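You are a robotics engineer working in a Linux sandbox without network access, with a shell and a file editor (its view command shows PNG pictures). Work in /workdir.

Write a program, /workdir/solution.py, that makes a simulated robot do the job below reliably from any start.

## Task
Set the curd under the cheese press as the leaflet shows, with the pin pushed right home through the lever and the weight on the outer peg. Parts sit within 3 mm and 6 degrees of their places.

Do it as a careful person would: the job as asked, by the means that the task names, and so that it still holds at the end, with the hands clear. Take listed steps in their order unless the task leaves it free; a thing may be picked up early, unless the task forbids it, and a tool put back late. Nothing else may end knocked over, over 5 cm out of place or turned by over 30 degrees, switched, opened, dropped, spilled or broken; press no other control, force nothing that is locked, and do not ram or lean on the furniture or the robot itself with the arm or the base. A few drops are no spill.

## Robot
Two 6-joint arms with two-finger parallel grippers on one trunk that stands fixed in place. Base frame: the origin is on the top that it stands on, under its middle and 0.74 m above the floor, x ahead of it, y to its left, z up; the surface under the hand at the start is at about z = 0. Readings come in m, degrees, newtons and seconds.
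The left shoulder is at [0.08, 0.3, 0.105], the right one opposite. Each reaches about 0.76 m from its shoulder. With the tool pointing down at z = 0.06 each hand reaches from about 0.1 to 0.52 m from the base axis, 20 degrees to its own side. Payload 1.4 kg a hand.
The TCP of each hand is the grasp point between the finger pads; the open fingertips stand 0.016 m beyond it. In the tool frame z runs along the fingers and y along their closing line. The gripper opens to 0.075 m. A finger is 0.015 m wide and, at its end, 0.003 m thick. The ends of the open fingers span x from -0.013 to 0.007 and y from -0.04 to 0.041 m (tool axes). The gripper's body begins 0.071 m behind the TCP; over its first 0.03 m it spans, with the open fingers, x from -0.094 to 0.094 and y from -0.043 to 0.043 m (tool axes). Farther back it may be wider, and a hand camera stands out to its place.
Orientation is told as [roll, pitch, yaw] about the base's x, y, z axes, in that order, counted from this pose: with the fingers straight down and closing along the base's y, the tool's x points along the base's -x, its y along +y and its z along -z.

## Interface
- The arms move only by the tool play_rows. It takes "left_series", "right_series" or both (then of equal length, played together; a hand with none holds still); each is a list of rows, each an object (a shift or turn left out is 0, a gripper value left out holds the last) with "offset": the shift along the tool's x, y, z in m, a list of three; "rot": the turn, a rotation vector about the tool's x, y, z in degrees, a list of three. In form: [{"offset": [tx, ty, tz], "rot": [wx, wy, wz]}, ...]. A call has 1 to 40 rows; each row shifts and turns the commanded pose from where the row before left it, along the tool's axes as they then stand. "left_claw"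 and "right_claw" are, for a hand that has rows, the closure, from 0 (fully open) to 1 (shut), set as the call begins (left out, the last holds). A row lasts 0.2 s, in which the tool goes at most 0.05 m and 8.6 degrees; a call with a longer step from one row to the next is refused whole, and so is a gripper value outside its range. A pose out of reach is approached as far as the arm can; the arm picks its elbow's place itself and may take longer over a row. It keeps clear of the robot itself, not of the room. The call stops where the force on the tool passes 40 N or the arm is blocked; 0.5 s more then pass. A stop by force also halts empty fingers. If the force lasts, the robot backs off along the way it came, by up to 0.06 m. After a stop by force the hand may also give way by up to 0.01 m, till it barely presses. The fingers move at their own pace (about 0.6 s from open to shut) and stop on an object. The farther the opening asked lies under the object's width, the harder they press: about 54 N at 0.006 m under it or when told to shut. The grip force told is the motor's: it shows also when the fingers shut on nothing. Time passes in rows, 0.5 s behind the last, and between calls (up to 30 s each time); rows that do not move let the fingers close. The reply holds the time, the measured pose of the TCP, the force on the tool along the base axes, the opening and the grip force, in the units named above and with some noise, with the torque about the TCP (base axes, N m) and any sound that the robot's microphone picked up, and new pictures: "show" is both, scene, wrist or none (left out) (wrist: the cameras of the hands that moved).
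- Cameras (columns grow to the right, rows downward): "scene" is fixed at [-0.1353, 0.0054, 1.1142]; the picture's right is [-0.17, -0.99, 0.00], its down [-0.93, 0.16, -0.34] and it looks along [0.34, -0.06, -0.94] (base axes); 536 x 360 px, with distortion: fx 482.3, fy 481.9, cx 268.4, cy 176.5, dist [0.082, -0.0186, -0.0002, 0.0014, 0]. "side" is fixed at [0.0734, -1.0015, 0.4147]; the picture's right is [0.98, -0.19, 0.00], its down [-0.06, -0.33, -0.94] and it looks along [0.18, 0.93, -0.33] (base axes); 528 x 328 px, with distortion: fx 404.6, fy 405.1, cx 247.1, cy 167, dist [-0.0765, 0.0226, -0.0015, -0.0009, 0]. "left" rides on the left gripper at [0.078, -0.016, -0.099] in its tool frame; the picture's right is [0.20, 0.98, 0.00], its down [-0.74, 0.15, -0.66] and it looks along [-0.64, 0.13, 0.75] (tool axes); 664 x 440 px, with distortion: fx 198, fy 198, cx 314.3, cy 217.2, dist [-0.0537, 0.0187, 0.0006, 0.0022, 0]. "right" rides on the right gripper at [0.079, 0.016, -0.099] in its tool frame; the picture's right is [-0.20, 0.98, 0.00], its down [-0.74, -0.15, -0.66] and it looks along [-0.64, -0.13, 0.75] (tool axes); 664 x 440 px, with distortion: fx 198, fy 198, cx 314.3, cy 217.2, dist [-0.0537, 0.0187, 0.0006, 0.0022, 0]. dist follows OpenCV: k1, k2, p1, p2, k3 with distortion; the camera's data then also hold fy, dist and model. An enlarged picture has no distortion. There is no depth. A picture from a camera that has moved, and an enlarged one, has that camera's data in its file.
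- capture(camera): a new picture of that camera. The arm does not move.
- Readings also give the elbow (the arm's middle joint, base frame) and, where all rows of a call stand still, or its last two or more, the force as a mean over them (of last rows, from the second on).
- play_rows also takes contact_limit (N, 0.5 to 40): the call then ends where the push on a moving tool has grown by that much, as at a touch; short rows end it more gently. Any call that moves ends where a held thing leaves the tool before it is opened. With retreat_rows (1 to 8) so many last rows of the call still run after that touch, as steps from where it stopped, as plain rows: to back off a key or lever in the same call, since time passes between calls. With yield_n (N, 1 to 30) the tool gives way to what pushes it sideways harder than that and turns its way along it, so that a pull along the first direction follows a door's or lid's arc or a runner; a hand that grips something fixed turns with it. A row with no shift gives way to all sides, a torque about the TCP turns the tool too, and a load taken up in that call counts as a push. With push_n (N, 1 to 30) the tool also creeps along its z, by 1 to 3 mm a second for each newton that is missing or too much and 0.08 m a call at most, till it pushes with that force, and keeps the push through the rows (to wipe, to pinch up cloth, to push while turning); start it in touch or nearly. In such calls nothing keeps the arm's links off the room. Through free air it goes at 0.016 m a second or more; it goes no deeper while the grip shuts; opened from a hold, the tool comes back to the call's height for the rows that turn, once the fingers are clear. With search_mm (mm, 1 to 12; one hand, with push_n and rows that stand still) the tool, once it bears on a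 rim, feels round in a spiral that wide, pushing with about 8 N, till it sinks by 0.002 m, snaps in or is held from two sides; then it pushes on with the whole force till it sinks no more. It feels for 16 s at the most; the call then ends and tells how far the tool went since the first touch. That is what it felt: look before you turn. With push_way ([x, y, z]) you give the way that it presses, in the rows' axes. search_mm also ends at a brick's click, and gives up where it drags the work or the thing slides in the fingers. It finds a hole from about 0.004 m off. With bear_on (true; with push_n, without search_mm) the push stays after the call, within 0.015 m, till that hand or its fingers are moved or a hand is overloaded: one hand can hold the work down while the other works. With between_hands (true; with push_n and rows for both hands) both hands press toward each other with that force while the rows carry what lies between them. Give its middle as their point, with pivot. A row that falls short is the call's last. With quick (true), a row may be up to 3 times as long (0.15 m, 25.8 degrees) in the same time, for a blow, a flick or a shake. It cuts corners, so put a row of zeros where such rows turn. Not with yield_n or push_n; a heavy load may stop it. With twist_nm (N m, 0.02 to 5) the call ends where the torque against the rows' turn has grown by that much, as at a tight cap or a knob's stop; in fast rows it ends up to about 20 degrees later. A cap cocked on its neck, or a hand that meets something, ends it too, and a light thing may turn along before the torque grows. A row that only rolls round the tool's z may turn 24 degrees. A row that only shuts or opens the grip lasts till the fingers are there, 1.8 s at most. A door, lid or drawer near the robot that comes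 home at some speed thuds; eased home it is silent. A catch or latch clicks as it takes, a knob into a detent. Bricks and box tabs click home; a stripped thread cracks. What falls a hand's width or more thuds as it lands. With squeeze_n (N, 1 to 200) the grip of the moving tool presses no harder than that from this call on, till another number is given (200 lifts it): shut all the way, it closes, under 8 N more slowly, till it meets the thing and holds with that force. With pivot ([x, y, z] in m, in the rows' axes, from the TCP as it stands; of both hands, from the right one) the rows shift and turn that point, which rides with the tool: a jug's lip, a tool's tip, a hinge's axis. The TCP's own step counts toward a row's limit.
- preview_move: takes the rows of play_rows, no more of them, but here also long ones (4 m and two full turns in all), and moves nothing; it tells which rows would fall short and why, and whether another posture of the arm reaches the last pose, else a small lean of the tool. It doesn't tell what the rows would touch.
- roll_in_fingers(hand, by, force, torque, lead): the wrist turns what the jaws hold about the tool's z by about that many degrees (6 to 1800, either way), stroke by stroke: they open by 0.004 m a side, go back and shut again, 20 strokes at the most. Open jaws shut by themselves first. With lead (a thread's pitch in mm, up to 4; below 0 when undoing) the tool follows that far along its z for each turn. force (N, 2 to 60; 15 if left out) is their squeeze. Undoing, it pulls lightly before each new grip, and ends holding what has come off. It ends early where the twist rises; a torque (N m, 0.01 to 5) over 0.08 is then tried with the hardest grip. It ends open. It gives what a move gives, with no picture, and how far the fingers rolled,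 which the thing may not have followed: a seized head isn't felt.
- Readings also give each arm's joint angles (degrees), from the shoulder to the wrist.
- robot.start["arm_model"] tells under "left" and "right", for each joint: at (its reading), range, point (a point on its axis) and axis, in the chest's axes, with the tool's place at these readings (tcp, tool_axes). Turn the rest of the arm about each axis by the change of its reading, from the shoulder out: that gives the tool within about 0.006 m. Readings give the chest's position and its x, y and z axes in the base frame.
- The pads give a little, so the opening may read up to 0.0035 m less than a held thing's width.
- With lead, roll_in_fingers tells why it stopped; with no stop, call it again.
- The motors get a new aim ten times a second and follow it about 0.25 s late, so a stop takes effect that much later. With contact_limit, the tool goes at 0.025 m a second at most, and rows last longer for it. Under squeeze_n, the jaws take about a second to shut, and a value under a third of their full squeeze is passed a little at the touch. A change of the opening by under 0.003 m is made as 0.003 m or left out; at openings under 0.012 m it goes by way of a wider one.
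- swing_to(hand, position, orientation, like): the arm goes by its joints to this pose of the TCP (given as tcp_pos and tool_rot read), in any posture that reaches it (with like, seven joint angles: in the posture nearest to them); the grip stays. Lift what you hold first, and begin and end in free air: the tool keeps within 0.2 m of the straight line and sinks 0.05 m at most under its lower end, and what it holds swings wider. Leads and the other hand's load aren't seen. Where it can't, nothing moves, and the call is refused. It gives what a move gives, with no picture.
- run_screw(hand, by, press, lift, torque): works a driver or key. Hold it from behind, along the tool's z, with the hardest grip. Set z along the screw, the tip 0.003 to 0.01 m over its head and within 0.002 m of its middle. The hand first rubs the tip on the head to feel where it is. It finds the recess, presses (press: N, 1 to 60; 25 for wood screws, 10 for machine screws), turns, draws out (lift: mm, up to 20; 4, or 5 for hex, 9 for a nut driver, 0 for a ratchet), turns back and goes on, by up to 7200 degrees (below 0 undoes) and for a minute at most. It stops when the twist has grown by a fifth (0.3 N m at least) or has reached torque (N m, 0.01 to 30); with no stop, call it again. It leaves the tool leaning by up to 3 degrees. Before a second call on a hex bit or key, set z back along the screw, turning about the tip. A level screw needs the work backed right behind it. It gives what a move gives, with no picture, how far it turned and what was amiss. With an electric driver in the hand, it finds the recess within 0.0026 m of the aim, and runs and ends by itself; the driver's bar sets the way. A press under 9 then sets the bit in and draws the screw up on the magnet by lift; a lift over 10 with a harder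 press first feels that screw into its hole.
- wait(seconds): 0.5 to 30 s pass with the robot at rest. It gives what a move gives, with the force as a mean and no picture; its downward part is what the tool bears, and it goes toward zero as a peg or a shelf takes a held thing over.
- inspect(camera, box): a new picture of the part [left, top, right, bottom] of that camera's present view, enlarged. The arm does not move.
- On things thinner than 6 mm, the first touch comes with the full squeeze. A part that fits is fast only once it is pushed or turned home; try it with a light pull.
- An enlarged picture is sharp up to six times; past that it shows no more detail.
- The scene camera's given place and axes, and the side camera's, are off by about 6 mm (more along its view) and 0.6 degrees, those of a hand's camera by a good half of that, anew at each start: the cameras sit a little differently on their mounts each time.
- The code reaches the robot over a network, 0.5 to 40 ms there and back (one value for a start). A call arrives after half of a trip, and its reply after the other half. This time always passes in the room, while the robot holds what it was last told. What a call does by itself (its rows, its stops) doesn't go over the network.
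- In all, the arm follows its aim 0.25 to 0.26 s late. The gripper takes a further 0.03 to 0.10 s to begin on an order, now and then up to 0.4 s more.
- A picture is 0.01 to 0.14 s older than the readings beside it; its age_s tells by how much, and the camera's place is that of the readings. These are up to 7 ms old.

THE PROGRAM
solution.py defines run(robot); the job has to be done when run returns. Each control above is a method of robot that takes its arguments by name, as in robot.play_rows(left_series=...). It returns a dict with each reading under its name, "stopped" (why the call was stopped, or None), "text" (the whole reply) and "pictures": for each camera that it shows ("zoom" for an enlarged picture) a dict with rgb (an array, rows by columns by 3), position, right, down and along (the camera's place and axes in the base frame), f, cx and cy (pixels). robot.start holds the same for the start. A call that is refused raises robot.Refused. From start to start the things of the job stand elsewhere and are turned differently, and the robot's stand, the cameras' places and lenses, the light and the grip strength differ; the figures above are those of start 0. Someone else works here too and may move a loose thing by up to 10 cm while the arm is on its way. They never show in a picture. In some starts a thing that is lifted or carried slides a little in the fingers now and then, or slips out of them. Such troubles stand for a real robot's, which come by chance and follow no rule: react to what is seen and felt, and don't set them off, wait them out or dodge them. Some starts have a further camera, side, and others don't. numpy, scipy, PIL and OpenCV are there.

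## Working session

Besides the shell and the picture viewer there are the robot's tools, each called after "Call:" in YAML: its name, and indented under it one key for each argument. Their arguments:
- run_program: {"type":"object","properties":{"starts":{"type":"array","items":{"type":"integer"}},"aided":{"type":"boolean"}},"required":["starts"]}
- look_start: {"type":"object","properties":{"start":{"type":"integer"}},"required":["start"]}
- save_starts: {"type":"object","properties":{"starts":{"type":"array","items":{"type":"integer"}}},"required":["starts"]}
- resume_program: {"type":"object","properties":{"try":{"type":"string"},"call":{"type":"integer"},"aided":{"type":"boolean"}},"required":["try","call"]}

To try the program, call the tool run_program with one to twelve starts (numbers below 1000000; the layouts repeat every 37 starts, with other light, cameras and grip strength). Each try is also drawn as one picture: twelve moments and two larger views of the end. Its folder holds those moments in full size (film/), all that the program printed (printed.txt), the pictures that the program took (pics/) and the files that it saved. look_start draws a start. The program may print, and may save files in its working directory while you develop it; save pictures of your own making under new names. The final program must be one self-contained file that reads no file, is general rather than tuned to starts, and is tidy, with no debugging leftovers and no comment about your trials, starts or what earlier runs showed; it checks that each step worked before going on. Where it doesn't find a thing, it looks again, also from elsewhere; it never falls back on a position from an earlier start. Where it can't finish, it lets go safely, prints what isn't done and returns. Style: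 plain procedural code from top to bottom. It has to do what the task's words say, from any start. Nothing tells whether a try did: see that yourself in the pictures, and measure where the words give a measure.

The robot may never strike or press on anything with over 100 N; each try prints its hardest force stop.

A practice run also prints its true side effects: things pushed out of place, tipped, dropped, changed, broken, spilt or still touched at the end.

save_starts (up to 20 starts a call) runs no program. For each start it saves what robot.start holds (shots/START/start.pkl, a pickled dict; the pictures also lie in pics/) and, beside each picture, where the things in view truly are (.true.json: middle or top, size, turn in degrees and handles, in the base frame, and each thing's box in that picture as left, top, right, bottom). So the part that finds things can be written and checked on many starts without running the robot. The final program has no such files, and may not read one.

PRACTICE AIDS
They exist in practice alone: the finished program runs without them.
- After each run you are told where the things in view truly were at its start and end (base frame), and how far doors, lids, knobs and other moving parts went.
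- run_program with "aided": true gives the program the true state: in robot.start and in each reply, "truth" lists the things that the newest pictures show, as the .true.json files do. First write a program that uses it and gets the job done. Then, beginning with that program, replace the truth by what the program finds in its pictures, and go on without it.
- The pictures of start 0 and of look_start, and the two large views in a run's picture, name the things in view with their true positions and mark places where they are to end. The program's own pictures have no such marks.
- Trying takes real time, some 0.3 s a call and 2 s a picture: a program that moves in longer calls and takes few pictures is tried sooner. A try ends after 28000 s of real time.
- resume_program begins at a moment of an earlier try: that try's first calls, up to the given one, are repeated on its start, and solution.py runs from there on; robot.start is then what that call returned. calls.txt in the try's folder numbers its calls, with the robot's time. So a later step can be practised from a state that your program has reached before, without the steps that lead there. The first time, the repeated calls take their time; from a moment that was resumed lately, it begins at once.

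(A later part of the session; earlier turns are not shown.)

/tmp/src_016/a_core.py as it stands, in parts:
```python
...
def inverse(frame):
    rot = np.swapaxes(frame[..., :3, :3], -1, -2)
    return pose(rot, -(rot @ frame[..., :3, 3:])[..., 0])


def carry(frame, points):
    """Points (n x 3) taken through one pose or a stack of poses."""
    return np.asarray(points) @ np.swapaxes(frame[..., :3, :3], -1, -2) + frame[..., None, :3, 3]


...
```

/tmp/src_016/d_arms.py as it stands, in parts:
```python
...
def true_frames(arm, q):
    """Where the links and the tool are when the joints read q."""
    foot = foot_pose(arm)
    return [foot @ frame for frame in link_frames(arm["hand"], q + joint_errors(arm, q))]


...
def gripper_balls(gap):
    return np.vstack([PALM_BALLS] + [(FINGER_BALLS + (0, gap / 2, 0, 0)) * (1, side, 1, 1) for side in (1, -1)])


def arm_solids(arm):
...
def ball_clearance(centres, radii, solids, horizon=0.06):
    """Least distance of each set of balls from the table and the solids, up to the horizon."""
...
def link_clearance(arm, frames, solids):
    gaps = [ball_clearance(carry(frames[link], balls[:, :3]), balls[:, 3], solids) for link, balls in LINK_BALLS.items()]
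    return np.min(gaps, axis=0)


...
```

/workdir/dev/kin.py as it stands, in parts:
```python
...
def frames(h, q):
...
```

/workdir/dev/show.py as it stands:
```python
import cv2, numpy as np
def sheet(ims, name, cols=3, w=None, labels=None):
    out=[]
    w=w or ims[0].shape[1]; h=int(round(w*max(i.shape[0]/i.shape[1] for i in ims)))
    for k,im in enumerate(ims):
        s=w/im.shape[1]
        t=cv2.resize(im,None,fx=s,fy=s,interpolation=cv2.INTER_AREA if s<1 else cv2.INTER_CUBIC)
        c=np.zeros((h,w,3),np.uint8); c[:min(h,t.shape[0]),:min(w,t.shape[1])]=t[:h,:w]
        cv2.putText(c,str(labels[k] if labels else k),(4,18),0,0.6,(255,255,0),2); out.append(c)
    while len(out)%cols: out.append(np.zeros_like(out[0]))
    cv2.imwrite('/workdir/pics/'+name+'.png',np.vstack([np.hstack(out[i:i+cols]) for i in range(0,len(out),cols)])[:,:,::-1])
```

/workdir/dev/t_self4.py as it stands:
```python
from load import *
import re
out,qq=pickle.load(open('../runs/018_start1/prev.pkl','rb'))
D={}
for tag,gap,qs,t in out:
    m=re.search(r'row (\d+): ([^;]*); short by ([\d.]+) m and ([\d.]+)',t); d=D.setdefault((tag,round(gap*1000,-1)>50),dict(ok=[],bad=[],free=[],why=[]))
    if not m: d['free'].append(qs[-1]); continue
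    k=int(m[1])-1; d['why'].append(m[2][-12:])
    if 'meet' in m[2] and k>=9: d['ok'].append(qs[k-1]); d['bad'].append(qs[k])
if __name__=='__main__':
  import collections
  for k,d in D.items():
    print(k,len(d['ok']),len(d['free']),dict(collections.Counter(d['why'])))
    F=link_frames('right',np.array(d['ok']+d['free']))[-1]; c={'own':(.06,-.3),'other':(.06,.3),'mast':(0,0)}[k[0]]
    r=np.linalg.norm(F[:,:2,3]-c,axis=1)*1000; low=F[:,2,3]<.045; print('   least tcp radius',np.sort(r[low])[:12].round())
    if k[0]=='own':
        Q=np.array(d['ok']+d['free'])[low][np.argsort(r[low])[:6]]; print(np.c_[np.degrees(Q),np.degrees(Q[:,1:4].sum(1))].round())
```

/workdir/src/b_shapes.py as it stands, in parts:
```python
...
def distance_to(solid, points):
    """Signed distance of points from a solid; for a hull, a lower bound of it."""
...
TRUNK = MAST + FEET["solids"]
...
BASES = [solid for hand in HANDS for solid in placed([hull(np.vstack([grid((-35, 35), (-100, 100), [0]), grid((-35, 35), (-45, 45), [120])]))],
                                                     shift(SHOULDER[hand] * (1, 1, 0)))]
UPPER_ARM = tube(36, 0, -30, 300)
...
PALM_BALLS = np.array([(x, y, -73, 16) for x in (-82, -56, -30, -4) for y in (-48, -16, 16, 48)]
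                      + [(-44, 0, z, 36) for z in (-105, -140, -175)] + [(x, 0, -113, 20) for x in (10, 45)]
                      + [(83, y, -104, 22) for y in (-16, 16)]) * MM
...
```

```bash
cd /workdir; cat src/i_plan.py src/j_steps.py src/y_debug.py
```

```text
# ---------------------------------------------------------------- the parts, and how to hold them

def part(host, seat, entry, widths, squeeze, mass, holds, ways=(np.eye(4),)):
    """A part goes into its seat on the host over the last stretch (entry) of its way there.

    A hold is a point of the part and how far up the fingers it lies; the first is the best. All in mm.
    The ways turn the holds about the part's own axes.
    """
    grips, merits = [], []
    for rank, (*point, depth) in enumerate(holds):
        pad = np.array([1.25 - depth / 2, 0, 16 - depth]) * MM
        leans = turn(1, np.arange(0, 360, 10) * DEG)
        for way in ways:
            grips.append(shift(point[0] * MM * X) @ way @ shift((0, point[1] * MM, point[2] * MM)) @ leans @ shift(-pad))
            merits += [-0.1 * rank] * len(leans)
    return dict(host=host, seat=seat, entry=entry * MM, widths=np.array(widths) * MM, squeeze=squeeze, mass=mass,
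                grips=np.concatenate(grips), merits=np.array(merits))


LEVER_WAYS = [turn(0, roll * DEG) @ turn(2, flip * DEG) for roll in (0, 90, -90) for flip in (0, 180)]
PARTS = {
    "dish": part("press", shift(20 * MM * Z), 6, (3, 4), 30, 0.1, [(0, 48.7, 15, 7), (0, -48.7, 15, 7)]),
    "mould": part("dish", shift(4 * MM * Z), 19, (60, 60), 25, 0.1, [(0, 0, 54, 10), (0, 0, 60, 6)]),
    "curd": part("mould", np.eye(4), 70, (44, 50.4), 4, 0.1, [(0, 0, 41, 6)]),
    "follower": part("mould", shift(48 * MM * Z), 22, (24, 24), 30, 0.03, [(0, 0, 29, 7), (0, 0, 31, 4)]),
    "rod": part("follower", shift(22 * MM * Z), 14, (18, 24), 30, 0.08, [(0, 0, 41, 8), (0, 0, 41, 5)]),
    "lever": part("press", shift(HINGE), 30, (14, 22), 50, 0.1, [(100, 0, 2, 8), (120, 0, 2, 6), (80, 0, 2, 8)], LEVER_WAYS),
    "pin": part("press", shift(HINGE - 19.5 * MM * Y) @ turn(0, -np.pi / 2), 47, (19, 20), 60, 0.03, [(0, 0, -12, 7), (0, 0, -12, 4)]),
    "weight": part("lever", shift((PEGS[1], 0, 14 * MM)), 16, (45, 45), 60, 0.5, [(0, 0, 29, 10), (0, 0, 35, 7)]),
}
SPINS = {name: turn(2, np.arange(0, 1 if name == "lever" else 360, 15) * DEG) for name in PARTS}
# Tool poses, in the pin's frame, at which the shut fingertips meet the back of its head.
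PUSHES = shift(-20 * MM * Z) @ turn(1, span(60, 15) * DEG) @ shift(np.array([-1, 0, -16]) * MM)
HOVER = 12 * MM
STANDOFF = 60 * MM


def opening(name):
    return min(OPEN, PARTS[name]["widths"][1] + 13 * MM)


def holds(arm, name):
    least, most = PARTS[name]["widths"]
    return 0.7 * least < arm["gap"] < most + 3 * MM


def seat_of(cell, name):
    return cell["things"][PARTS[name]["host"]] @ PARTS[name]["seat"]


def way_out(name, seat):
    """The direction in which a part leaves its seat."""
    return -seat[:3, 2] if name == "pin" else seat[:3, 2]


def seat_error(name, seat, frame):
    """How far a part stands out of its seat, how far it is beside it, and its tilt."""
    local = inverse(seat) @ frame
    tilt = np.linalg.norm(untwist(local)[3:]) if name == "lever" else np.arccos(min(local[2, 2], 1))
    return (frame[:3, 3] - seat[:3, 3]) @ way_out(name, seat), np.linalg.norm(local[:2, 3]), tilt


def rate_routes(cell, arm, name, routes, able):
    """How comfortable it is for the arm to pass through each row of tool poses; -inf if it cannot."""
    scores = np.full(able.shape, -np.inf)
    q = joints_for(arm, routes[able])
    room = joint_room(arm, q).min(-1)
    able[able] = room > 3 * DEG
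    if able.any():
        q, room, tools = q[room > 3 * DEG], room[room > 3 * DEG], routes[able][:, 0]
        solids = TRUNK + cell["walls"] + [PRECINCTS[hand] for hand in HANDS if hand != arm["hand"]] + thing_solids(cell, [name])
        frames = true_frames(arm, q.reshape(-1, 6))
        balls = gripper_balls(opening(name))[len(PALM_BALLS):]
        fingers = hand_clearance(arm, frames, balls, solids).reshape(len(q), -1).min(1)
        rest = np.minimum(link_clearance(arm, frames, solids), hand_clearance(arm, frames, PALM_BALLS, solids)).reshape(len(q), -1).min(1)
        ease = np.minimum(room / (15 * DEG), 1) + np.minimum(fingers / (5 * MM), 1) + np.minimum(rest / 0.025, 1)
        strain = abs(q[:, 0, 4:] * (0.15, 0.08)).sum(1) + 0.3 * abs(np.arccos(-tools[:, 2, 2].clip(-1, 1)) - 20 * DEG)
        strain += 3 * (np.linalg.norm(tools[:, :3, 3] - SHOULDER[arm["hand"]], axis=1) - 0.42).clip(0)
        strain += sum(0.7 * (miss(tools, failed) < 25 * MM) for failed in arm["failed"])
        scores[able] = np.where((fingers > 0.8 * MM) & (rest > 7 * MM), ease - strain, -np.inf)
    return scores


def on_table_ratings(cell, arm, name, frame, grips):
    """Ratings (grips x spins) for taking a part from this pose or setting it down there, and the tool poses."""
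    tools = frame @ SPINS[name] @ grips[:, None]
    routes = np.stack([tools, tools @ shift(-0.02 * Z), tools @ shift(-STANDOFF * Z), shift(0.04 * Z) @ tools], 2)
    slant = abs(tools[..., 2, 1])
    return rate_routes(cell, arm, name, routes, (tools[..., 2, 2] < -0.2) & (slant < 0.45)) - 1.5 * slant, tools


def held_back(name, grips):
    """How far above its seat the curd is let go, as the fingers do not fit into the mould."""
    if name != "curd":
        return np.zeros(len(grips))
    return PARTS[name]["entry"] + 4 * MM - carry(grips, FINGER_BALLS[:, :3])[..., 2].min(1)


def seat_ratings(cell, arm, name, grips):
    """Ratings (grips x spins) for putting a part into its seat, and the tool poses at which it would sit there."""
    seat = seat_of(cell, name)
    tools, out = seat @ SPINS[name] @ grips[:, None], way_out(name, seat)
    lowest = shift((held_back(name, grips)[:, None, None] + (3 * MM if name == "pin" else 0)) * out) @ tools
    routes = np.stack([lowest, lowest @ shift(-0.02 * Z), lowest @ shift(-0.045 * Z), shift(out * (PARTS[name]["entry"] + HOVER)) @ tools], 2)
    return rate_routes(cell, arm, name, routes, tools[..., 2, 2] < 0.3), tools


def usable_grips(name):
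    """The grips in which only the fingers' pads meet the part, and their merits."""
    grips, merits = PARTS[name]["grips"], PARTS[name]["merits"]
    balls, solids = gripper_balls(opening(name)), placed(BODIES[name]["solids"], shift(Z))
    free = np.min([ball_clearance(carry(shift(Z) @ grips @ shift(-back * Z), balls[:, :3]), balls[:, 3], solids) for back in (0, 0.02)], axis=0)
    return grips[free > 1.5 * MM], merits[free > 1.5 * MM]


def plan_take(cell, arm, name, spot, nearby):
    """The best tool pose for taking a part in order to put it into its seat, or down at a spot."""
    grips, merits = usable_grips(name)
    taking, tools = on_table_ratings(cell, arm, name, cell["things"][name], grips)
    putting, _ = seat_ratings(cell, arm, name, grips) if spot is None else on_table_ratings(cell, arm, name, spot, grips)
    scores = taking + (putting.max(1) + merits)[:, None]
    if nearby:
        scores -= 0.4 * (np.linalg.norm(gap_between(tools, tool_pose(arm))[..., 3:], axis=-1) > 8 * DEG)
    say("plan", name, arm["hand"], round(scores.max(), 2), np.degrees(joints_for(arm, tools.reshape(-1, 4, 4)[scores.argmax()])).round())  #dbg
    if scores.max() == -np.inf:
        raise Trouble(f"the {name} cannot be taken as it lies")
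    return tools.reshape(-1, 4, 4)[scores.argmax()]


def free_spots(cell, name, lies):
    """Poses on the table, in random order, in which a part would lie well clear of everything."""
    places = cell["dice"].uniform((0.1, -0.45, 0), (0.5, 0.45, 0), (500, 3))
    frames = shift(places) @ np.array(lies)[cell["dice"].integers(len(lies), size=len(places))]
    skin = carry(frames, BODIES[name]["skin"][::3])
    solids = TRUNK + cell["walls"] + list(PRECINCTS.values()) + thing_solids(cell, [name])
    return frames[np.min([distance_to(solid, skin).min(1) for solid in solids], axis=0) > 0.02]


def resting_lies(name, frame):
    """The ways in which a part may be set down: the right way up, or on its side if it is to be turned over."""
    if name in ("lever", "pin"):
        return USUAL_LIES[name][:len(ANY_WAY)]
    return ODD_LIES[name][-9:] if frame[2, 2] < -0.7 else USUAL_LIES[name][:1]


def choose_move(cell, name):
    """The arm that is to take a part, and a spot to set it down at if it is better taken from there to its seat."""
    grips, merits = usable_grips(name)
    arms, frame = ready_arms(cell), cell["things"][name]
    taking = np.array([on_table_ratings(cell, arm, name, frame, grips)[0].max(1) + merits for arm in arms])
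    seating = np.array([seat_ratings(cell, arm, name, grips)[0].max(1) for arm in arms])
    direct = (taking + seating).max(1)
    best = direct.max() + 1 + cell["relays"], arms[(direct - [0.3 * parked(arm) for arm in arms]).argmax()], None
    for spot in free_spots(cell, name, resting_lies(name, frame))[:80]:
        if best[0] > 5:
            break
        there = np.array([on_table_ratings(cell, arm, name, spot, grips)[0].max(1) for arm in arms])
        first, second = (taking + there).max(1), (there + merits + seating).max()
        nearer = -5 - 10 * np.linalg.norm(spot[:3, 3] - seat_of(cell, name)[:3, 3])
        rating = min(first.max() + 0.5, max(second, nearer))
        if rating > best[0]:
            best = rating, arms[first.argmax()], spot
    say("choose", name, direct.round(2), round(best[0], 2), best[1]["hand"], None if best[2] is None else np.round(untwist(best[2]) * UNITS))  #dbg
    if best[0] == -np.inf:
        raise Trouble(f"the {name} cannot be taken as it lies")
    return best[1:]


# ---------------------------------------------------------------- the steps

def approach(cell, arm, name, spot):
    """Bring the open hand over a part and look at it, until it lies as expected. Gives the tool pose for taking it."""
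    if arm["gap"] > opening(name):
        set_fingers(cell, arm, opening(name))
    for looks in range(6):
        there = looks > 0 and look_again(cell, arm, name)
        before, arm["aim"] = arm["aim"], plan_take(cell, arm, name, spot, looks > 0)
        if there and miss(arm["aim"], before) < 16 * MM:
            return arm["aim"]
        travel(cell, arm, joints_for(arm, arm["aim"] @ shift(-STANDOFF * Z)))
        set_fingers(cell, arm, opening(name))
    raise Trouble(f"the {name} is never where it is expected")


def take(cell, arm, name, spot):
    tool = approach(cell, arm, name, spot)
    settle(cell, arm, tool @ shift(-0.035 * Z), 0.8 * MM)
    if feel_to(cell, arm, tool, 14, 0.005) < 4 * MM:
        set_fingers(cell, arm, 0, PARTS[name]["squeeze"])
    say("closed", name, arm["gap"], np.round(gap_between(tool_pose(arm), tool) * UNITS, 1))  #dbg
    if not holds(arm, name):
        set_fingers(cell, arm, opening(name))
        withdraw(cell, arm)
        raise Trouble(f"the fingers did not close on the {name} as they should")
    grip = inverse(tool_pose(arm)) @ cell["things"].pop(name)
    grip[1, 3] = (inverse(tool) @ tool_pose(arm) @ grip)[1, 3]
    arm.update(held=name, grip=grip, load=PARTS[name]["mass"])
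    expect_free(cell, glide(cell, arm, shift(0.04 * Z) @ tool, 0.008))
    measure_grip(cell, arm)


def least_turn(arm, frame):
    """The tool pose that gives the held part this pose, but for its spin, with the least turn of the tool."""
    spins = turn(2, np.arange(0, 0.1 if arm["held"] == "lever" else 360, 0.25) * DEG)
    tools = frame @ spins @ inverse(arm["grip"])
    return tools[(tools[:, :3, :3] * tool_pose(arm)[:3, :3]).sum((1, 2)).argmax()]


def let_go(cell, arm):
    name = arm["held"]
    cell["things"][name] = tool_pose(arm) @ arm["grip"]
    set_fingers(cell, arm, opening(name))
    arm.update(held=None, load=0)
    withdraw(cell, arm)


def set_down(cell, arm, spot):
    """Put the held part down on the table: at the spot if that can be, else wherever it goes best."""
    name, frame = arm["held"], tool_pose(arm) @ arm["grip"]
    options = [] if spot is None else [(3, spot)]
    options += [(0, free) for free in free_spots(cell, name, resting_lies(name, frame))[:25]]
    options += [(-5, free) for free in free_spots(cell, name, lying(name, pose(frame[:3, :3]), spins=ANY_WAY))[:10]]
    best = -np.inf, None, None
    for bonus, free in options:
        ratings, tools = on_table_ratings(cell, arm, name, free, inverse(arm["grip"])[None])
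        rating = ratings.max() + bonus - np.linalg.norm(free[:3, 3] - frame[:3, 3])
        best = max(best, (rating, free, tools[0, ratings.argmax()]), key=lambda option: option[0])
    rating, spot, arm["aim"] = best
    if spot is None:
        raise Trouble(f"there is no place to put the {name} down")
    travel(cell, arm, joints_for(arm, shift(0.03 * Z) @ arm["aim"]))
    measure_grip(cell, arm)
    tool = least_turn(arm, spot)
    settle(cell, arm, shift(0.015 * Z) @ tool, 1.5 * MM)
    feel_to(cell, arm, shift(-0.5 * MM * Z) @ tool, 8)
    let_go(cell, arm)
    cell["relays"] += 1


def slide_in(cell, arm, name, aside):
    """Line the held part up with its seat by sight, and slide it in. Tells if it got there; if not, it is drawn back."""
    seat = sight_host(cell, arm, PARTS[name]["host"]) @ PARTS[name]["seat"]
    measure_grip(cell, arm)
    entry, out, tool = PARTS[name]["entry"], way_out(name, seat), least_turn(arm, seat)
    sight = seat[:3, 3] + entry * out - (tool_pose(arm) @ camera_mount(arm))[:3, 3]
    tool = shift(aside * unit(sight - out * (sight @ out))) @ tool
    short = held_back(name, inverse(arm["grip"])[None])[0]
    settle(cell, arm, shift(out * (entry + 4 * MM)) @ tool, 0.5 * MM)
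    inside = False
    try:
        feel_to(cell, arm, shift(out * short) @ tool, 20 if name == "pin" else 12)
        measure_grip(cell, arm)
        height, beside, tilt = seat_error(name, seat, tool_pose(arm) @ arm["grip"])
        say("inside", name, np.round([(height - short) * 1000, beside * 1000, tilt / DEG], 1))  #dbg
        inside = height - short < max(3 * MM, 0.2 * entry) and beside < 5 * MM and tilt < 6 * DEG
    finally:
        if not inside:
            glide(cell, arm, shift(out * (entry + HOVER)) @ tool, 0.008)
    return inside


def push_pin(cell, arm, force):
    """Push the pin's head up to the post with the shut fingertips."""
    seat = seat_of(cell, "pin")
    out, tools = way_out("pin", seat), seat @ SPINS["pin"] @ PUSHES[:, None]
    back = seat_error("pin", seat, cell["things"]["pin"])[0] + 0.02
    routes = np.stack([shift(out * step) @ tools for step in (-0.005, back / 2, back)], 2)
    scores = rate_routes(cell, arm, "pin", routes, tools[..., 2, 2] < 0.3) - 3 * miss(tools, tool_pose(arm))
    if scores.max() == -np.inf:
        raise Trouble("the pin's head is out of reach")
    tool = arm["aim"] = tools.reshape(-1, 4, 4)[scores.argmax()]
    set_fingers(cell, arm, 0)
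    travel(cell, arm, joints_for(arm, shift(out * back) @ tool))
    tool = press_offset(cell, arm)[0] @ tool
    settle(cell, arm, shift(out * (back - 0.008)) @ tool, MM)
    stopped = glide(cell, arm, shift(-0.018 * out) @ tool, 0.002, contact_limit=force)
    say("push", np.round(gap_between(tool_pose(arm), tool) * UNITS, 1), arm["force"], stopped and stopped[:90])  #dbg
    glide(cell, arm, shift(out * 0.03) @ tool, 0.008)
    set_fingers(cell, arm, OPEN)


def is_seated(cell, arm, name):
    """Look whether a part sits in its place."""
    sight_placed(cell, arm, name)
    if name not in cell["things"]:
        return False
    height, beside, tilt = seat_error(name, seat_of(cell, name), cell["things"][name])
    say("seated", name, np.round([height * 1000, beside * 1000, tilt / DEG], 1))  #dbg
    return -8 * MM < height < 2.5 * MM and beside < 3 * MM and tilt < (1.6 if name == "dish" else 3.5) * DEG


def put_in(cell, arm, name):
    """Carry the held part to its seat, slide it in and let go."""
    ratings, tools = seat_ratings(cell, arm, name, inverse(arm["grip"])[None])
    say("seat", round(ratings.max(), 2))  #dbg
    if ratings.max() == -np.inf:
        raise Trouble(f"the {name} cannot be put in as it is held")
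    arm["aim"] = tools[0, ratings.argmax()]
    travel(cell, arm, joints_for(arm, shift(way_out(name, seat_of(cell, name)) * (PARTS[name]["entry"] + HOVER)) @ arm["aim"]))
    if not any(slide_in(cell, arm, name, aside * MM) for aside in (0, 0, 2.5, -2.5, 5, -5)):
        cell["upset"] = True
        raise Trouble(f"the {name} does not go in")
    let_go(cell, arm)
    if name == "pin":
        push_pin(cell, arm, 20)


def review(cell, arm):
    """Look at the topmost fitted part from two sides if need be; while it is amiss, take it off the list."""
    while cell["fitted"]:
        name = cell["fitted"][-1]
        frame = seat_of(cell, name)
        middle = carry(frame, [BODIES[name]["middle"]])[0]
        options = lookouts(cell, arm, middle, 0.15, 0.3)[:40]
        eyes = (true_frames(arm, options)[-1] @ camera_mount(arm))[:, :3, 3]
        shown = np.array([in_sight(eye, carry(frame, BODIES[name]["skin"]), thing_solids(cell, [name])).mean() for eye in eyes])
        for _ in range(min(2, len(options))):
            best = shown.argmax()
            travel(cell, arm, options[best])
            if is_seated(cell, arm, name):
                return
            shown *= np.where(np.linalg.norm(eyes - eyes[best], axis=1) < 0.08, 0.3, 1)
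        cell["fitted"].pop()


def pin_in_hole(cell):
    height, beside, tilt = seat_error("pin", seat_of(cell, "pin"), cell["things"]["pin"])
    return height < 0.04 and beside < 6 * MM and tilt < 12 * DEG


def next_step(cell):
    """Bring the next part to its seat, or to where it can be better taken from."""
    name = list(PARTS)[len(cell["fitted"])]
    say("=====", name)  #dbg
    if name not in cell["things"]:
        survey(cell)
    if name not in cell["things"]:
        look_around(cell, name)
    if name == "pin" and pin_in_hole(cell):
        arm = min(ready_arms(cell), key=parked)
        push_pin(cell, arm, 35)
    else:
        arm, spot = choose_move(cell, name)
        make_way(cell, arm)
        checkpoint(cell, name)  #dbg
        take(cell, arm, name, spot)
        if spot is not None:
            return set_down(cell, arm, spot)
        put_in(cell, arm, name)
    cell["fitted"].append(name)
    if not is_seated(cell, arm, name):
        cell["upset"] = True
        raise Trouble(f"the {name} does not seem to sit right")
    cell["relays"] = 0


def recover(cell):
    """After a trouble: empty the hands, and check the press if something may have been disturbed."""
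    for arm in cell["arms"].values():
        name = arm["held"]
        if arm["aim"] is not None:
            arm["failed"].append(arm["aim"])
            arm["aim"] = None
        if name:
            set_fingers(cell, arm, 0, PARTS[name]["squeeze"])
        if name and holds(arm, name):
            set_down(cell, arm, None)
        elif name:
            arm.update(held=None, load=0)
            cell.update({"upset": True, "lost at": tool_pose(arm)[:3, 3] * (1, 1, 0)})
            cell["empty"].pop(name, None)
            if np.linalg.norm((tool_pose(arm) @ arm["grip"] - seat_of(cell, name))[:3, 3]) < PARTS[name]["entry"] + 0.03:
                cell["fitted"].append(name)
    if cell["upset"] and ready_arms(cell):
        arm = min(ready_arms(cell), key=parked)
        make_way(cell, arm)
        set_fingers(cell, arm, OPEN)
        review(cell, arm)
    cell["upset"] = False


def set_up(robot):
    arms = {hand: dict(hand=hand, errors=USUAL_ERRORS, calibrated=False, sightings=[], held=None, load=0, aim=None, failed=[])
            for hand in HANDS}
    cell = {"robot": robot, "arms": arms, "scene": camera_pose(robot.start["pictures"]["scene"]), "dice": np.random.default_rng(0),
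            "things": {}, "walls": [], "fitted": [], "empty": {}, "lost at": 0.3 * X, "relays": 0, "upset": False}
    note_readings(cell, robot.start)
    for arm in arms.values():
        play_joints(cell, arm, [lift_toward_ready(arm["q"], 1), READY])
    return cell


def work(cell):
    if "press" not in cell["things"]:
        survey(cell)
    for arm in reversed(cell["arms"].values()):
        if not arm["sightings"]:
            make_way(cell, arm)
            calibrate(cell, arm)
    while len(cell["fitted"]) < len(PARTS):
        next_step(cell)


def run(robot):
    cell = set_up(robot) if not RESUME else resume(robot)
    cell["robot"] = Counted(robot) if not RESUME else cell["robot"]  #dbg
    for attempt in range(12):
        try:
            if attempt:
                recover(cell)
            work(cell)
            break
        except (Trouble, robot.Refused) as trouble:
            say("TROUBLE", trouble)  #dbg
            print("Trouble:", trouble)
    for arm in cell["arms"].values():
        park(cell, arm)
    say("END", cell["fitted"])  #dbg


import pickle, time  #dbg
UNITS = np.array([1e3] * 3 + [1 / DEG] * 3)  #dbg
SNAPS = [0]  #dbg
np.set_printoptions(suppress=True, linewidth=200)  #dbg
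def say(*a):  #dbg
    with open("log.txt", "a") as f: print(*a, file=f)  #dbg
def snap(tag, view, things, **more):  #dbg
    SNAPS[0] += 1  #dbg
    pickle.dump(dict({k: view[k] for k in ("rgb", "f", "centre", "at", "hiders")}, things=dict(things), **more), open(f"v{SNAPS[0]:03d}_{tag}.pkl", "wb"))  #dbg
    say(f"[v{SNAPS[0]:03d}_{tag}]")  #dbg
import glob  #dbg
class Counted:  #dbg
    def __init__(s, r, n=0): s.r = r; s.n = n; s.start = r.start; s.Refused = r.Refused  #dbg
    def __getattr__(s, k):  #dbg
        def f(**a):  #dbg
            out = getattr(s.r, k)(**a); s.n += 1  #dbg
            t = [l for l in out["text"].split("\n") if not l.startswith(("left_", "right_", "chest", "t:", "left joints", "right joints")) and "cx and cy" not in l]  #dbg
            if t and "changed by as much" not in t[0]: say("TEXT", s.n + 2, k, t)  #dbg
            return out  #dbg
        return f  #dbg
def checkpoint(cell, tag):  #dbg
    n = cell["robot"].n + 2  #dbg
    pickle.dump(dict({k: v for k, v in cell.items() if k != "robot"}, start=cell["robot"].start, n=n - 2), open(f"cp{n:03d}_{tag}.pkl", "wb")); say("checkpoint", n, tag)  #dbg
def resume(robot):  #dbg
    cell = pickle.load(open(glob.glob("/workdir/runs/" + RESUME)[0], "rb"))  #dbg
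    cell["robot"] = Counted(robot, cell.pop("n")); cell["robot"].start = cell.pop("start"); note_readings(cell, robot.start)  #dbg
    return cell  #dbg
```

```bash
cd /workdir; ls dev runs; cat dev/build.sh dev/lg.sh dev/load.py dev/sn.py dev/t_plan.py dev/t_why.py; cat dev/x6.py
```

```text
dev:
ba.py
ba1.pkl
ba2.py
ba3.py
build.sh
e1.py
e2.py
e3.py
ed.py
err.py
err2.py
go.sh
gr.py
gr2.py
kin.py
lg.sh
load.py
log.txt
mk.sh
mot.py
r_all.py
r_dish.py
r_pin.py
refine.py
show.py
sn.py
surv.py
t_col.py
t_curd.py
t_err3.py
t_err4.py
t_f9.py
t_f9b.py
t_feet.py
t_park.py
t_plan.py
t_post.py
t_rod.py
t_search.py
t_self.py
t_self2.py
t_self3.py
t_self4.py
t_self5.py
t_self6.py
t_self7.py
t_tone.py
t_why.py
tl.py
views8.pkl
vis.py
x1.py
x2.py
x3.py
x4.py
x5.py
x6.py

runs:
002_start1
003_start1
004_start8
005_start8
006_start8
007_start8
008_start18
009_start18
010_start0
010_start1
010_start2
010_start3
010_start4
010_start5
010_start6
010_start7
010_start8
010_start9
011_start8
012_start9
013_start9
014_start9
015_start9
016_start0
016_start1
016_start6
016_start8
017_start1
018_start1
#!/bin/bash
# build.sh [extra dev file ...]
cd /workdir; cat src/[a-y]_*.py "$@" > solution.py
#!/bin/bash
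d=$(ls -d /workdir/runs/*_start$1 | tail -1); grep -v "^\[v\|misfit\|^calibrate" $d/log.txt | cut -c1-200 | tail -${2:-60}
import glob, pickle, sys, time
for _f in sorted(glob.glob('/workdir/src/[a-y]_*.py')): exec(compile(open(_f).read(), _f, 'exec'))
from show import sheet
from tl import truth
np.set_printoptions(precision=2,suppress=True,linewidth=170)
def draw(v, shape, frame, others=[], scale=1, img=None, col=(0,255,0)):
    im = cv2.resize(v['rgb'], None, fx=scale, fy=scale, interpolation=cv2.INTER_CUBIC) if img is None else img
    _, u, n, w = outline(v, shape, frame, others)
    for a, b, s in zip(u, n, w):
        p = (a + 0.5) * scale - 0.5; t = np.array([b[1], -b[0]]) * 1.5
        cv2.line(im, tuple(np.round((p - t) * 8).astype(int)), tuple(np.round((p + t) * 8).astype(int)), col if s==1 else (0, 200, 255), 1, cv2.LINE_AA, 3)
    return im
def mask(v, solids, img=None):
    H,W=v['rgb'].shape[:2]; u=grid(np.arange(H),np.arange(W))[:,::-1]; r=rays_through(v,u); e=v['at'][:3,3]
    d=np.array([ray_depth(s,e,r) for s in solids]); m=np.where(np.isfinite(d.min(0)),d.argmin(0)+1,0).reshape(H,W)
    im=(v['rgb'] if img is None else img).copy(); b=(m!=np.roll(m,1,0))|(m!=np.roll(m,1,1)); im[b]=(0,255,0); return im
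def start(s): return pickle.load(open(f'/workdir/shots/{s}/start.pkl','rb'))
def snapv(f):
    d=pickle.load(open(f,'rb')); v=make_view(dict(rgb=d['rgb'],f=d['f'],cx=d['centre'][0],cy=d['centre'][1]),d['at'],d['hiders']); return d,v
def rundir(s,k=-1): return sorted(glob.glob(f'/workdir/runs/*_start{s}'))[k]
def snapim(f,scale=1):
    d,v=snapv(f); img=cv2.resize(v['rgb'],None,fx=scale,fy=scale,interpolation=cv2.INTER_CUBIC)
    for n,T in d['things'].items():
        if T is not None: draw(v,BODIES[n],T,thing_solids(d,[n]),scale=scale,img=img)
    return img
from load import *
# sn.py start[:k] cols width pattern...
a=sys.argv[1].split(':'); d=rundir(a[0],int(a[1]) if len(a)>1 else -1); fs=[f for p in sys.argv[4:] for f in sorted(glob.glob(f'{d}/v*{p}*.pkl'))]
sheet([snapim(f) for f in fs],'a',cols=int(sys.argv[2]),w=int(sys.argv[3]),labels=[f.split('/')[-1][1:-4] for f in fs])
from load import *
def say(*a):
    if a[0]=='choose': print('   ',*a[1:],'%.0fs'%(time.time()-t0))
for s in map(int,sys.argv[1:]):
    cell=pickle.load(open(f'/tmp/cell{s}.pkl','rb')); cell.update(walls=placed(WALLS,shift(cell['things']['press'][:3,3])),relays=0,dice=np.random.default_rng(0)); print(s)
    for a in cell['arms'].values(): a.update(calibrated=True,failed=[])
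    for n in PARTS:
        cell['things'][n]=tidy_pose(n,cell['things'][n]); cell['relays']=0
        for k in range(3):
            t0=time.time()
            try: arm,spot=choose_move(cell,n)
            except Trouble: break
            if spot is None: break
            cell['things'][n]=spot; cell['relays']+=1
        cell['things'][n]=seat_of(cell,n)
from load import *
def diag(cell,arm,name,routes):
    q=joints_for(arm,routes); room=joint_room(arm,q)
    if room.min()<0: return 'room %.0f q%s'%(np.degrees(room.min()),np.degrees(q[room.argmin()]).round())
    fr=true_frames(arm,q); out='room %.0f'%np.degrees(room.min())
    groups={'trunk':TRUNK,'walls':cell['walls'],'other':[PRECINCTS[h] for h in HANDS if h!=arm['hand']],**{n:placed(BODIES[n]['solids'],T) for n,T in cell['things'].items() if n!=name}}
    balls=gripper_balls(opening(name))[len(PALM_BALLS):]
    base=[hand_clearance(arm,fr,balls,[]).min(),min(link_clearance(arm,fr,[]).min(),hand_clearance(arm,fr,PALM_BALLS,[]).min())]; out+=' self/table %.0f %.0f'%tuple(1000*np.array(base))
    for n,s in groups.items():
        f=hand_clearance(arm,fr,balls,s).min(); r=min(link_clearance(arm,fr,s).min(),hand_clearance(arm,fr,PALM_BALLS,s).min())
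        if (f<0.002 and f<base[0]) or (r<0.012 and r<base[1]): out+=' %s %.0f %.0f'%(n,f*1000,r*1000)
    return out
s,name,h=sys.argv[1:4]
cell=pickle.load(open(f'/tmp/cell{s}.pkl','rb')); cell['empty']={}; cell['walls']=placed(WALLS,shift(cell['things']['press'][:3,3]))
for n in PARTS:
    if n==name: break
    cell['things'][n]=seat_of(cell,n)
cell['things'][name]=T=tidy_pose(name,cell['things'][name]); arm=cell['arms'][h]; print(untwist(T)*UNITS)
arm.update(failed=[],calibrated=True)
grips,m=usable_grips(name); grips=grips[m==m.max()]
a,ta=on_table_ratings(cell,arm,name,T,grips)
n=0
for k,g in enumerate(grips):
    for i,t in enumerate(ta[k]):
        if t[2,2]<-0.2 and abs(t[2,1])<0.45 and (k+i)%int(sys.argv[4])==0:
            r=diag(cell,arm,name,np.stack([t,t@shift(-0.02*Z),t@shift(-0.06*Z),shift(0.04*Z)@t]))
            if 'q[' in r and (r.startswith('room -57') or int(r.split()[1])<-15): continue
            print('z',t[:3,2].round(2),'x',t[:3,0].round(1),'%.1f'%a[k,i],r)
def run(robot):
    cell = set_up(robot)
    for a in cell["arms"].values(): a["calibrated"] = True
    park(cell, cell["arms"]["left"])
    arm = cell["arms"]["right"]; rng = np.random.default_rng(1); out = []
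    def ask(tag, via, q1):
        qs = np.vstack([np.linspace(arm["q"], via, 9)[1:], np.linspace(via, q1, 33)[1:]]); tools = np.concatenate([[arm["read"]], link_frames("right", qs)[-1]])
        rows = [dict(offset=s[:3].tolist(), rot=np.degrees(s[3:]).tolist()) for s in untwist(inverse(tools[:-1]) @ tools[1:])]
        try: t = robot.preview_move(right_series=rows)["text"]
        except robot.Refused as e: t = "REFUSED " + str(e)
        out.append((tag, arm["gap"], qs, t))
    def targets(n, centre, rmin, rmax, maxlean, zmax):
        r = rng.uniform(rmin, rmax, n); a = rng.uniform(0, 2 * np.pi, n)
        p = centre + np.c_[r * np.cos(a), r * np.sin(a), rng.uniform(0.01, zmax, n)]
        q = solve_joints("right", shift(p) @ turn(2, rng.uniform(0, 7, n)) @ turn(1, rng.uniform(0, maxlean, n)) @ turn(2, rng.uniform(0, 7, n)) @ DOWN)
        return q[(joint_room(arm, q) > 0.03) & (abs(q[:, 0]) < 2)]
    def vias(g):
        for _ in range(20):
            v = g + rng.normal(0, 0.3, (60, 6)); v = v[joint_room(arm, v) > 0.05]
            if len(v):
                v = v[clearance(arm, v, TRUNK + arm_solids(cell["arms"]["left"])) > 0.035]
                if len(v): return v[joint_distance(v, g).argmin()]
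    for gap in (0.075, 0.03):
        travel(cell, arm, READY); set_fingers(cell, arm, gap)
        for tag, c, a, b, lean, z, n in (("own", (0.06, -0.3, 0), 0.05, 0.14, 0.9, 0.07, 450), ("other", (0.06, 0.3, 0), 0.04, 0.11, 1.1, 0.06, 200), ("mast", (0, 0, 0), 0.04, 0.16, 1.4, 0.16, 250)):
            if tag == "other": travel(cell, arm, np.radians([60, -10, 80, 50, 0, 0]))
            for g in targets(60000, np.array(c), a, b, lean, z)[:n]:
                v = vias(g)
                if v is not None: ask(tag, v, g)
    pickle.dump((out, {h: a["q"] for h, a in cell["arms"].items()}), open("prev.pkl", "wb"))
```

View /workdir/start0/pics/000_scene.png

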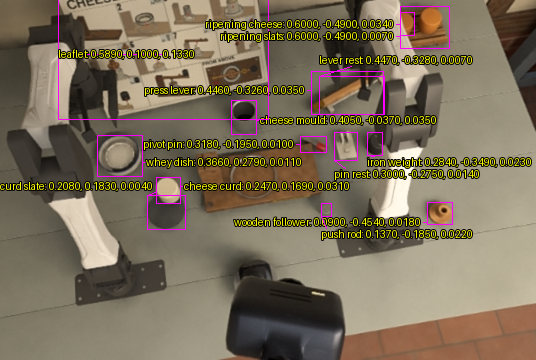

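```bash
cd /workdir; python - <<'E'
import pickle,collections,re
out,qs=pickle.load(open('runs/018_start1/prev.pkl','rb'))
c=collections.Counter(re.sub(r'[-\d.]+','N',t)[:260] for _,_,_,t in out)
for k,v in c.most_common(8): print(v,repr(k))
for t in [o[3] for o in out if 'no clear' in o[3]][:2]: print(t)
E
cat dev/t_self7.py | head -40; cat dev/tl.py; ls runs/016_start8 | head -20; head -c 1500 runs/016_start0/calls.txt; tail -3 runs/016_start0/calls.txt
```

```text
429 'every row is in reach'
54 "right hand would fall short: row N, N, N, N, N, N, N, N, N, N, N, N (row N: the arm would meet the robot's body; short by N m and N degrees; no clear posture reaches the last pose from here)"
51 "right hand would fall short: row N, N, N, N, N, N, N, N, N, N, N, N, N (row N: the arm would meet the robot's body; short by N m and N degrees; no clear posture reaches the last pose from here)"
46 "right hand would fall short: row N, N, N, N, N, N, N, N, N, N, N, N, N, N, N, N (row N: the arm would meet the robot's body; short by N m and N degrees; no clear posture reaches the last pose from here)"
45 "right hand would fall short: row N, N, N, N, N, N, N, N, N, N (row N: the arm would meet the robot's body; short by N m and N degrees; no clear posture reaches the last pose from here)"
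44 "right hand would fall short: row N, N, N, N, N, N, N, N, N (row N: the arm would meet the robot's body; short by N m and N degrees; no clear posture reaches the last pose from here)"
43 "right hand would fall short: row N, N, N, N, N, N, N, N, N, N, N (row N: the arm would meet the robot's body; short by N m and N degrees; no clear posture reaches the last pose from here)"
43 "right hand would fall short: row N, N, N, N, N, N, N, N, N, N, N, N, N, N (row N: the arm would meet the robot's body; short by N m and N degrees; no clear posture reaches the last pose from here)"
right hand would fall short: row 33, 34, 35, 36, 37, 38, 39, 40 (row 33: the arm would meet the robot's body; short by 0.004 m and 2.0 degrees; no clear posture reaches the last pose from here; it does with the tool turned by [3.0, 21.0, 21.0] degrees about the base axes)
right hand would fall short: row 40 (row 40: the arm would meet the robot's body; short by 0.004 m and 1.0 degrees; no clear posture reaches the last pose from here; it does with the tool turned by [-7.0, 28.0, 7.0] degrees about the base axes)
from t_self4 import *
def seg(p,a,b):
    t=(((p-a)*(b-a)).sum(-1)/(((b-a)**2).sum(-1)+1e-12)).clip(0,1); return np.linalg.norm(p-a-t[...,None]*(b-a),axis=-1)
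def prep(tag,which):
    o=[]
    for big in (True,False):
        q=np.array(D[tag,big][which]); F=link_frames('right',q); b=gripper_balls(.075 if big else .03); b=b[np.r_[0:23,23:len(b):2]]
        o.append((carry(F[-1],b[:,:3]),F[1],F[-1]))
    return [np.concatenate(c) for c in zip(*o)]+[b[:,3]*1000]
FL=link_frames('left',qq['left'])[1]
S={(t,w):prep(t,w) for t in ('own','other') for w in ('ok','bad','free')}
names='bx by bh tx ty | u0 ur | sh sr sx sz | cx cy cz cr | palm fing'.replace('| ','').split()
x0=np.array([40,100,70,40,40, 0,40, 30,40,0,0, 83,16,-104,22, 0,0],float)
def dist(s,x,tag):
    P,U,T,r=s; P=P.copy(); r=r.copy(); P[:,21]=P[:,22]=carry(T,x[None,11:14]*MM)[:,0]; r[21:23]=x[14]; r[:16]+=x[15]; r[23:]+=x[16]
    base=SHOULDER['right' if tag=='own' else 'left']*(1,1,0); U=U if tag=='own' else FL[None]; o=U[:,None,:3,3]
    H=hull([(a*x[0],b*x[1],0) for a in (1,-1) for b in (1,-1)]+[(a*x[3],b*x[4],x[2]) for a in (1,-1) for b in (1,-1)])
    L=(P-base)-H['at'][:3,3]; pl=(L@H['planes'][:,:3].T+H['planes'][:,3]).max(-1)
    c=o+(U[:,None,:3,0]*x[9]+U[:,None,:3,2]*x[10])*MM
    return np.stack([pl*1000, seg(P,o+U[:,None,:3,2]*x[5]*MM,o+U[:,None,:3,2]*.26)*1000-x[6], seg(P,c-U[:,None,:3,1]*x[7]*MM,c+U[:,None,:3,1]*x[7]*MM)*1000-x[8]],1)-r
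def mast(s): return (np.min([distance_to(m,s[0]) for m in MAST],0)*1000-s[3]).min(1)
keep={t:mast(S[t,'bad'])>12 for t in ('own','other')}
def res(x):
    o=[]
    for t in ('own','other'):
        a,b,c=[dist(S[t,w],x,t).min((1,2)) for w in ('ok','bad','free')]; k=keep[t]; o+=[(a+b)[k]/2*.5,a.clip(None,0),b.clip(0)[k],c.clip(None,0)]
    return np.concatenate(o+[(x-x0)*.3])
rng=np.random.default_rng(0); best=None
for tr in range(4):
    r=least_squares(res,x0+rng.normal(0,8 if tr else 0,len(x0)),loss='soft_l1',f_scale=3,max_nfev=25,diff_step=None,x_scale=10)
    print(r.cost)
    if best is None or r.cost<best.cost: best=r
x=best.x; print(dict(zip(names,x.round().tolist())))
for t in ('own','other'):
    a,b=[dist(S[t,w],x,t)[keep[t]] for w in ('ok','bad')]
    print(t,'ok',np.percentile(a.min((1,2)),[2,16,50,84,98]).round(1),'bad',np.percentile(b.min((1,2)),[2,16,50,84,98]).round(1),np.bincount(b.min(2).argmin(1)))
import json,glob,os
def truth(s):
    d={}
    for f in glob.glob(f'/workdir/shots/{s}/pics/*.true.json'):
        for t in json.load(open(f))['things']:
            d[t['name']]=t
    return d
if __name__=='__main__':
    for n in ['whey dish','cheese mould','cheese curd','wooden follower','push rod','press lever','pivot pin','iron weight']:
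        print(n)
        for s in range(20):
            t=truth(s).get(n)
            print('  ',s,*( [t['centre'],t['size'] if s==0 or t['size']!=p else '',t['yaw'],t['tilt'],t['foot_top_z']] if t else ['-']), end=';' if s%2==0 else '\n')
            if t: p=t['size']
    print(set(k for s in range(20) for k in truth(s)))
calls.txt
cp052_dish.pkl
cp079_mould.pkl
cp104_curd.pkl
cp129_curd.pkl
cp157_follower.pkl
cp185_rod.pkl
cp205_lever.pkl
cp229_pin.pkl
cp247_pin.pkl
cp279_pin.pkl
cp307_pin.pkl
cp345_weight.pkl
film
film.png
log.txt
pics
printed.txt
solution.py
v001_survey.pkl
1 2.4 s play_rows
2 4.7 s play_rows
3 5.8 s play_rows
4 9.0 s play_rows
5 10.2 s play_rows
6 13.3 s play_rows
7 13.3 s inspect
8 13.3 s inspect
9 13.3 s inspect
10 13.3 s inspect
11 13.4 s inspect
12 13.4 s inspect
13 13.4 s inspect
14 13.4 s inspect
15 13.4 s inspect
16 45.9 s play_rows
17 47.8 s play_rows
18 50.1 s play_rows
19 50.1 s inspect
20 55.4 s play_rows
21 55.4 s inspect
22 62.5 s play_rows
23 62.5 s inspect
24 65.6 s play_rows
25 65.6 s inspect
26 69.0 s play_rows
27 69.0 s inspect
28 74.4 s play_rows
29 74.5 s inspect
30 81.0 s play_rows
31 81.0 s inspect
32 84.6 s play_rows
33 84.6 s inspect
34 87.7 s play_rows
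35 87.7 s inspect
36 92.3 s play_rows
37 95.4 s play_rows
38 98.7 s play_rows
39 101.9 s play_rows
40 101.9 s inspect
41 107.2 s play_rows
42 107.2 s inspect
43 111.1 s play_rows
44 111.1 s inspect
45 115.0 s play_rows
46 115.0 s inspect
47 118.6 s play_rows
48 118.6 s inspect
49 120.7 s play_rows
50 120.7 s inspect
51 126.6 s play_rows
52 126.6 s inspect
53 130.0 s play_rows
54 130.0 s inspect
55 132.9 s play_rows
56 132.9 s inspect
57 136.5 s play_rows
58 140.2 s play_rows
59 140.2 s inspect
60 141.7 s play_rows
61 143.8 s play_rows
62 146.0 s play_rows
63 147.8 s play_rows
64 147.8 s inspect
65 155.8 s play_rows
66 155.8 s inspect
67 155.8 s inspect
68 157.0 s play_rows
69 157.7 s play_rows
70 158.4 s play_rows
71 159.1 s play_rows
72 159.8 s play_rows
73 161.0 s play_rows
74 161.0 s inspect
75 162.2 s play_rows
76 163.9 s play_rows
77 163.9 s inspect
393 552.0 s inspect
394 554.4 s play_rows
395 557.6 s play_rows
```

```bash
cd /workdir; for s in 0 1 6 8; do echo "-- $s"; grep -h "^grip" runs/016_start$s/log.txt | awk '{printf "%s:%s ", $2,$3} END{print ""}'; grep -h "^closed" runs/016_start$s/log.txt | awk '{printf "%s:%s ", $2,$3} END{print ""}'; grep -h "^placed" runs/016_start$s/log.txt | cut -c8-; done
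```

```text
-- 0
dish:0.68 dish:0.66 dish:0.72 mould:0.71 mould:0.61 mould:0.67 curd:0.86 curd:0.84 curd:0.5 curd:0.78 curd:0.56 curd:0.82 curd:0.49 curd:0.82 curd:0.5 curd:0.78 curd:0.55 curd:0.76 curd:0.57 curd:0.77 curd:0.89 curd:0.91 curd:0.89 follower:0.9 follower:0.93 follower:0.92 rod:0.76 rod:0.95 rod:0.96 lever:0.85 lever:0.91 lever:0.74 lever:0.79 lever:0.77 pin:0.69 pin:0.7 pin:0.72 weight:0.97 weight:0.95 weight:0.96 
dish:0.0041 mould:0.0596 curd:0.0443 curd:0.0444 follower:0.023 rod:0.0226 lever:0.0135 lever:0.0135 pin:0.0183 weight:0.0447 
dish 0.56 0.67 [ 0.4  0.4 -0.5 -1.   0.4  0. ]
mould 0.61 0.67 [ 0.5 -1.   0.4  1.  -0.2  0. ]
mould 0.6 0.87 [-0.9 -1.2  0.2  1.2 -0.4  0. ]
curd 0.32 0.84 [ 1.3 -0.9  0.8 -0.   0.  -0. ]
follower 0.62 0.97 [ 0.3 -0.7  1.1 -0.5  0.  -0. ]
rod 0.59 0.94 [-0.8  0.4 -0.4  0.4 -0.1 -0. ]
lever 0.55 0.71 [ 1.5  0.3  0.4 -0.1  0.5 -0.1]
pin 0.65 0.86 [-0.3  0.6 -2.3 -0.2 -0.1  0. ]
weight 0.74 0.95 [-0.7 -1.  -2.1  0.1  0.7 -0. ]
-- 1
dish:0.67 dish:0.65 dish:0.68 mould:0.77 mould:0.77 mould:0.84 curd:0.72 curd:0.77 curd:0.68 
dish:0.0048 mould:0.0598 curd:0.0437 
dish 0.58 0.66 [-0.5 -0.5  0.  -1.6  0.3 -0. ]
dish 0.56 0.63 [ 0.3  0.4 -0.2 -0.7 -1.  -0. ]
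mould 0.58 0.74 [-0.2  0.4 -0.2  0.5  1.   0.2]
curd 0.34 0.75 [-1.2  1.4  0.4  2.6  2.6  0. ]
curd 0.52 0.9 [ 1.4 -1.6  0.  -0.6 -0.8  0. ]
-- 6
dish:0.65 dish:0.62 dish:0.56 mould:0.67 mould:0.57 mould:0.64 curd:0.85 curd:0.83 curd:0.83 follower:0.89 follower:0.94 follower:0.93 follower:0.99 rod:0.45 rod:0.62 rod:0.84 lever:0.59 lever:0.82 lever:0.79 
dish:0.0048 mould:0.0588 curd:0.0455 follower:0.0226 follower:0.0229 rod:0.0226 lever:0.0133 
dish 0.56 0.66 [ 0.6  0.3 -0.7 -0.9  0.2  0. ]
mould 0.6 0.64 [ 1.3 -1.4 -0.   0.2 -1.4  0. ]
curd 0.1 0.88 [1.7 1.  0.1 0.4 0.2 0. ]
curd 0.43 0.89 [ 1.8  0.5  0.8 -0.   1.   0. ]
follower 0.62 0.96 [0.3 0.7 0.9 0.6 1.  0. ]
rod 0.75 0.94 [-1.7 -0.1 -0.1  0.1  0.1 -0. ]
lever 0.4 0.82 [ 0.2 -0.6 -1.2 -0.7  0.6  0.2]
-- 8
dish:0.5 dish:0.61 dish:0.61 mould:0.75 mould:0.84 mould:0.88 curd:0.81 curd:0.86 curd:0.82 curd:0.78 follower:0.91 follower:0.95 follower:0.92 rod:0.97 rod:0.86 rod:0.95 lever:0.69 lever:0.76 lever:0.76 pin:0.71 pin:0.78 pin:0.94 pin:0.97 pin:0.69 pin:0.85 pin:0.73 pin:0.95 pin:0.84 pin:0.95 pin:0.86 weight:0.49 weight:0.45 
dish:0.0043 mould:0.0598 curd:0.0446 curd:0.0443 follower:0.023 rod:0.023 lever:0.0137 pin:0.0184 pin:0.0187 pin:0.0184 pin:0.0184 weight:0.0443 
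dish 0.55 0.62 [ 0.5 -0.5  0.3 -0.6 -1.  -0. ]
mould 0.65 0.88 [-0.  -0.1 -0.5  0.7  0.9 -0. ]
mould 0.58 0.7 [ 0.3 -0.2 -0.7  1.1  1.  -0. ]
curd 0.31 0.98 [-1.  -0.2 -0.   0.2 -0.1 -0. ]
follower 0.63 0.91 [-1.3 -0.2  1.1 -0.8 -0.2  0. ]
rod 0.72 0.94 [ 0.1 -0.4  0.   0.   0.1 -0. ]
lever 0.44 0.69 [-1.9 -0.6  5.8  0.6  2.4 -0. ]
lever 0.38 0.76 [-1.7  0.  -1.1 -0.6  0.1 -0.4]
lever 0.65 0.67 [-2.4  0.4 -2.6 -0.6 -0.8 -0.5]
pin 0.09 0.75 [-4.4 -6.9 -6.1  0.3 -0.8 -0. ]
pin 0.07 0.66 [-1.  -1.1 -0.5  0.1  1.  -0. ]
pin 0.05 0.33 [-13.1 -14.1  -7.1   0.1  -0.7  -0. ]
pin 0.04 0.34 [ 8.5  0.2 11.3  0.1 14.5 -0. ]
lever 0.2 0.79 [-0.8 -0.8 -0.2  0.3 -0.2 -0.3]
```

```bash
cd /workdir/dev; cat > t_self8.py <<'E'
from load import *
out,qq=pickle.load(open('/workdir/runs/018_start1/prev.pkl','rb'))
arm=dict(hand='right',errors=np.zeros(24),load=0,gap=.075); oth=dict(hand='left',errors=np.zeros(24),load=0,gap=.075,q=qq['left'])
def hc(frames,balls,solids):
    own = distance_to(UPPER_ARM, carry(inverse(frames[1]) @ frames[-1], balls[:, :3])) - balls[:, 3]
    return np.minimum(ball_clearance(carry(frames[-1], balls[:, :3]), balls[:, 3], solids + BASES), own.min(-1))
sol=TRUNK+arm_solids(oth)
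import collections
R=collections.defaultdict(list)
for tag,gap,qs,t in out:
    fr=true_frames(arm,qs[-1:]); 
    if ball_clearance(carry(fr[-1],gripper_balls(gap)[:,:3]),gripper_balls(gap)[:,3],[])[0]<0.001: continue
    f=hc(fr,gripper_balls(gap)[len(PALM_BALLS):],sol)[0]; r=min(hc(fr,PALM_BALLS,sol)[0],link_clearance(arm,fr,sol)[0])
    R[tag].append((f,r,'40 (' not in t,'no clear' in t))
for tag,v in R.items():
    v=np.array(v); mine=(v[:,0]>0.0008)&(v[:,1]>0.007); ok=v[:,2]>0
    print(tag,len(v),'both',(mine&ok).sum(),'mine only',(mine&~ok).sum(),'robot only',(~mine&ok).sum(),'short but posture',((~ok)&(v[:,3]==0)).sum(), 'ok&noclear',(ok&(v[:,3]>0)).sum())
    print('  robot only f,r',np.percentile(v[~mine&ok][:,:2]*1000,[10,50,90],axis=0).T.round(0).tolist())
E
python t_self8.py
```

```text
own 648 both 75 mine only 26 robot only 70 short but posture 0 ok&noclear 4
  robot only f,r [[1.0, 12.0, 28.0], [-19.0, -4.0, 4.0]]
other 213 both 7 mine only 2 robot only 7 short but posture 1 ok&noclear 1
  robot only f,r [[-14.0, -4.0, 8.0], [-8.0, 2.0, 12.0]]
mast 441 both 140 mine only 5 robot only 64 short but posture 6 ok&noclear 8
  robot only f,r [[-6.0, 7.0, 44.0], [-21.0, -1.0, 8.0]]
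```

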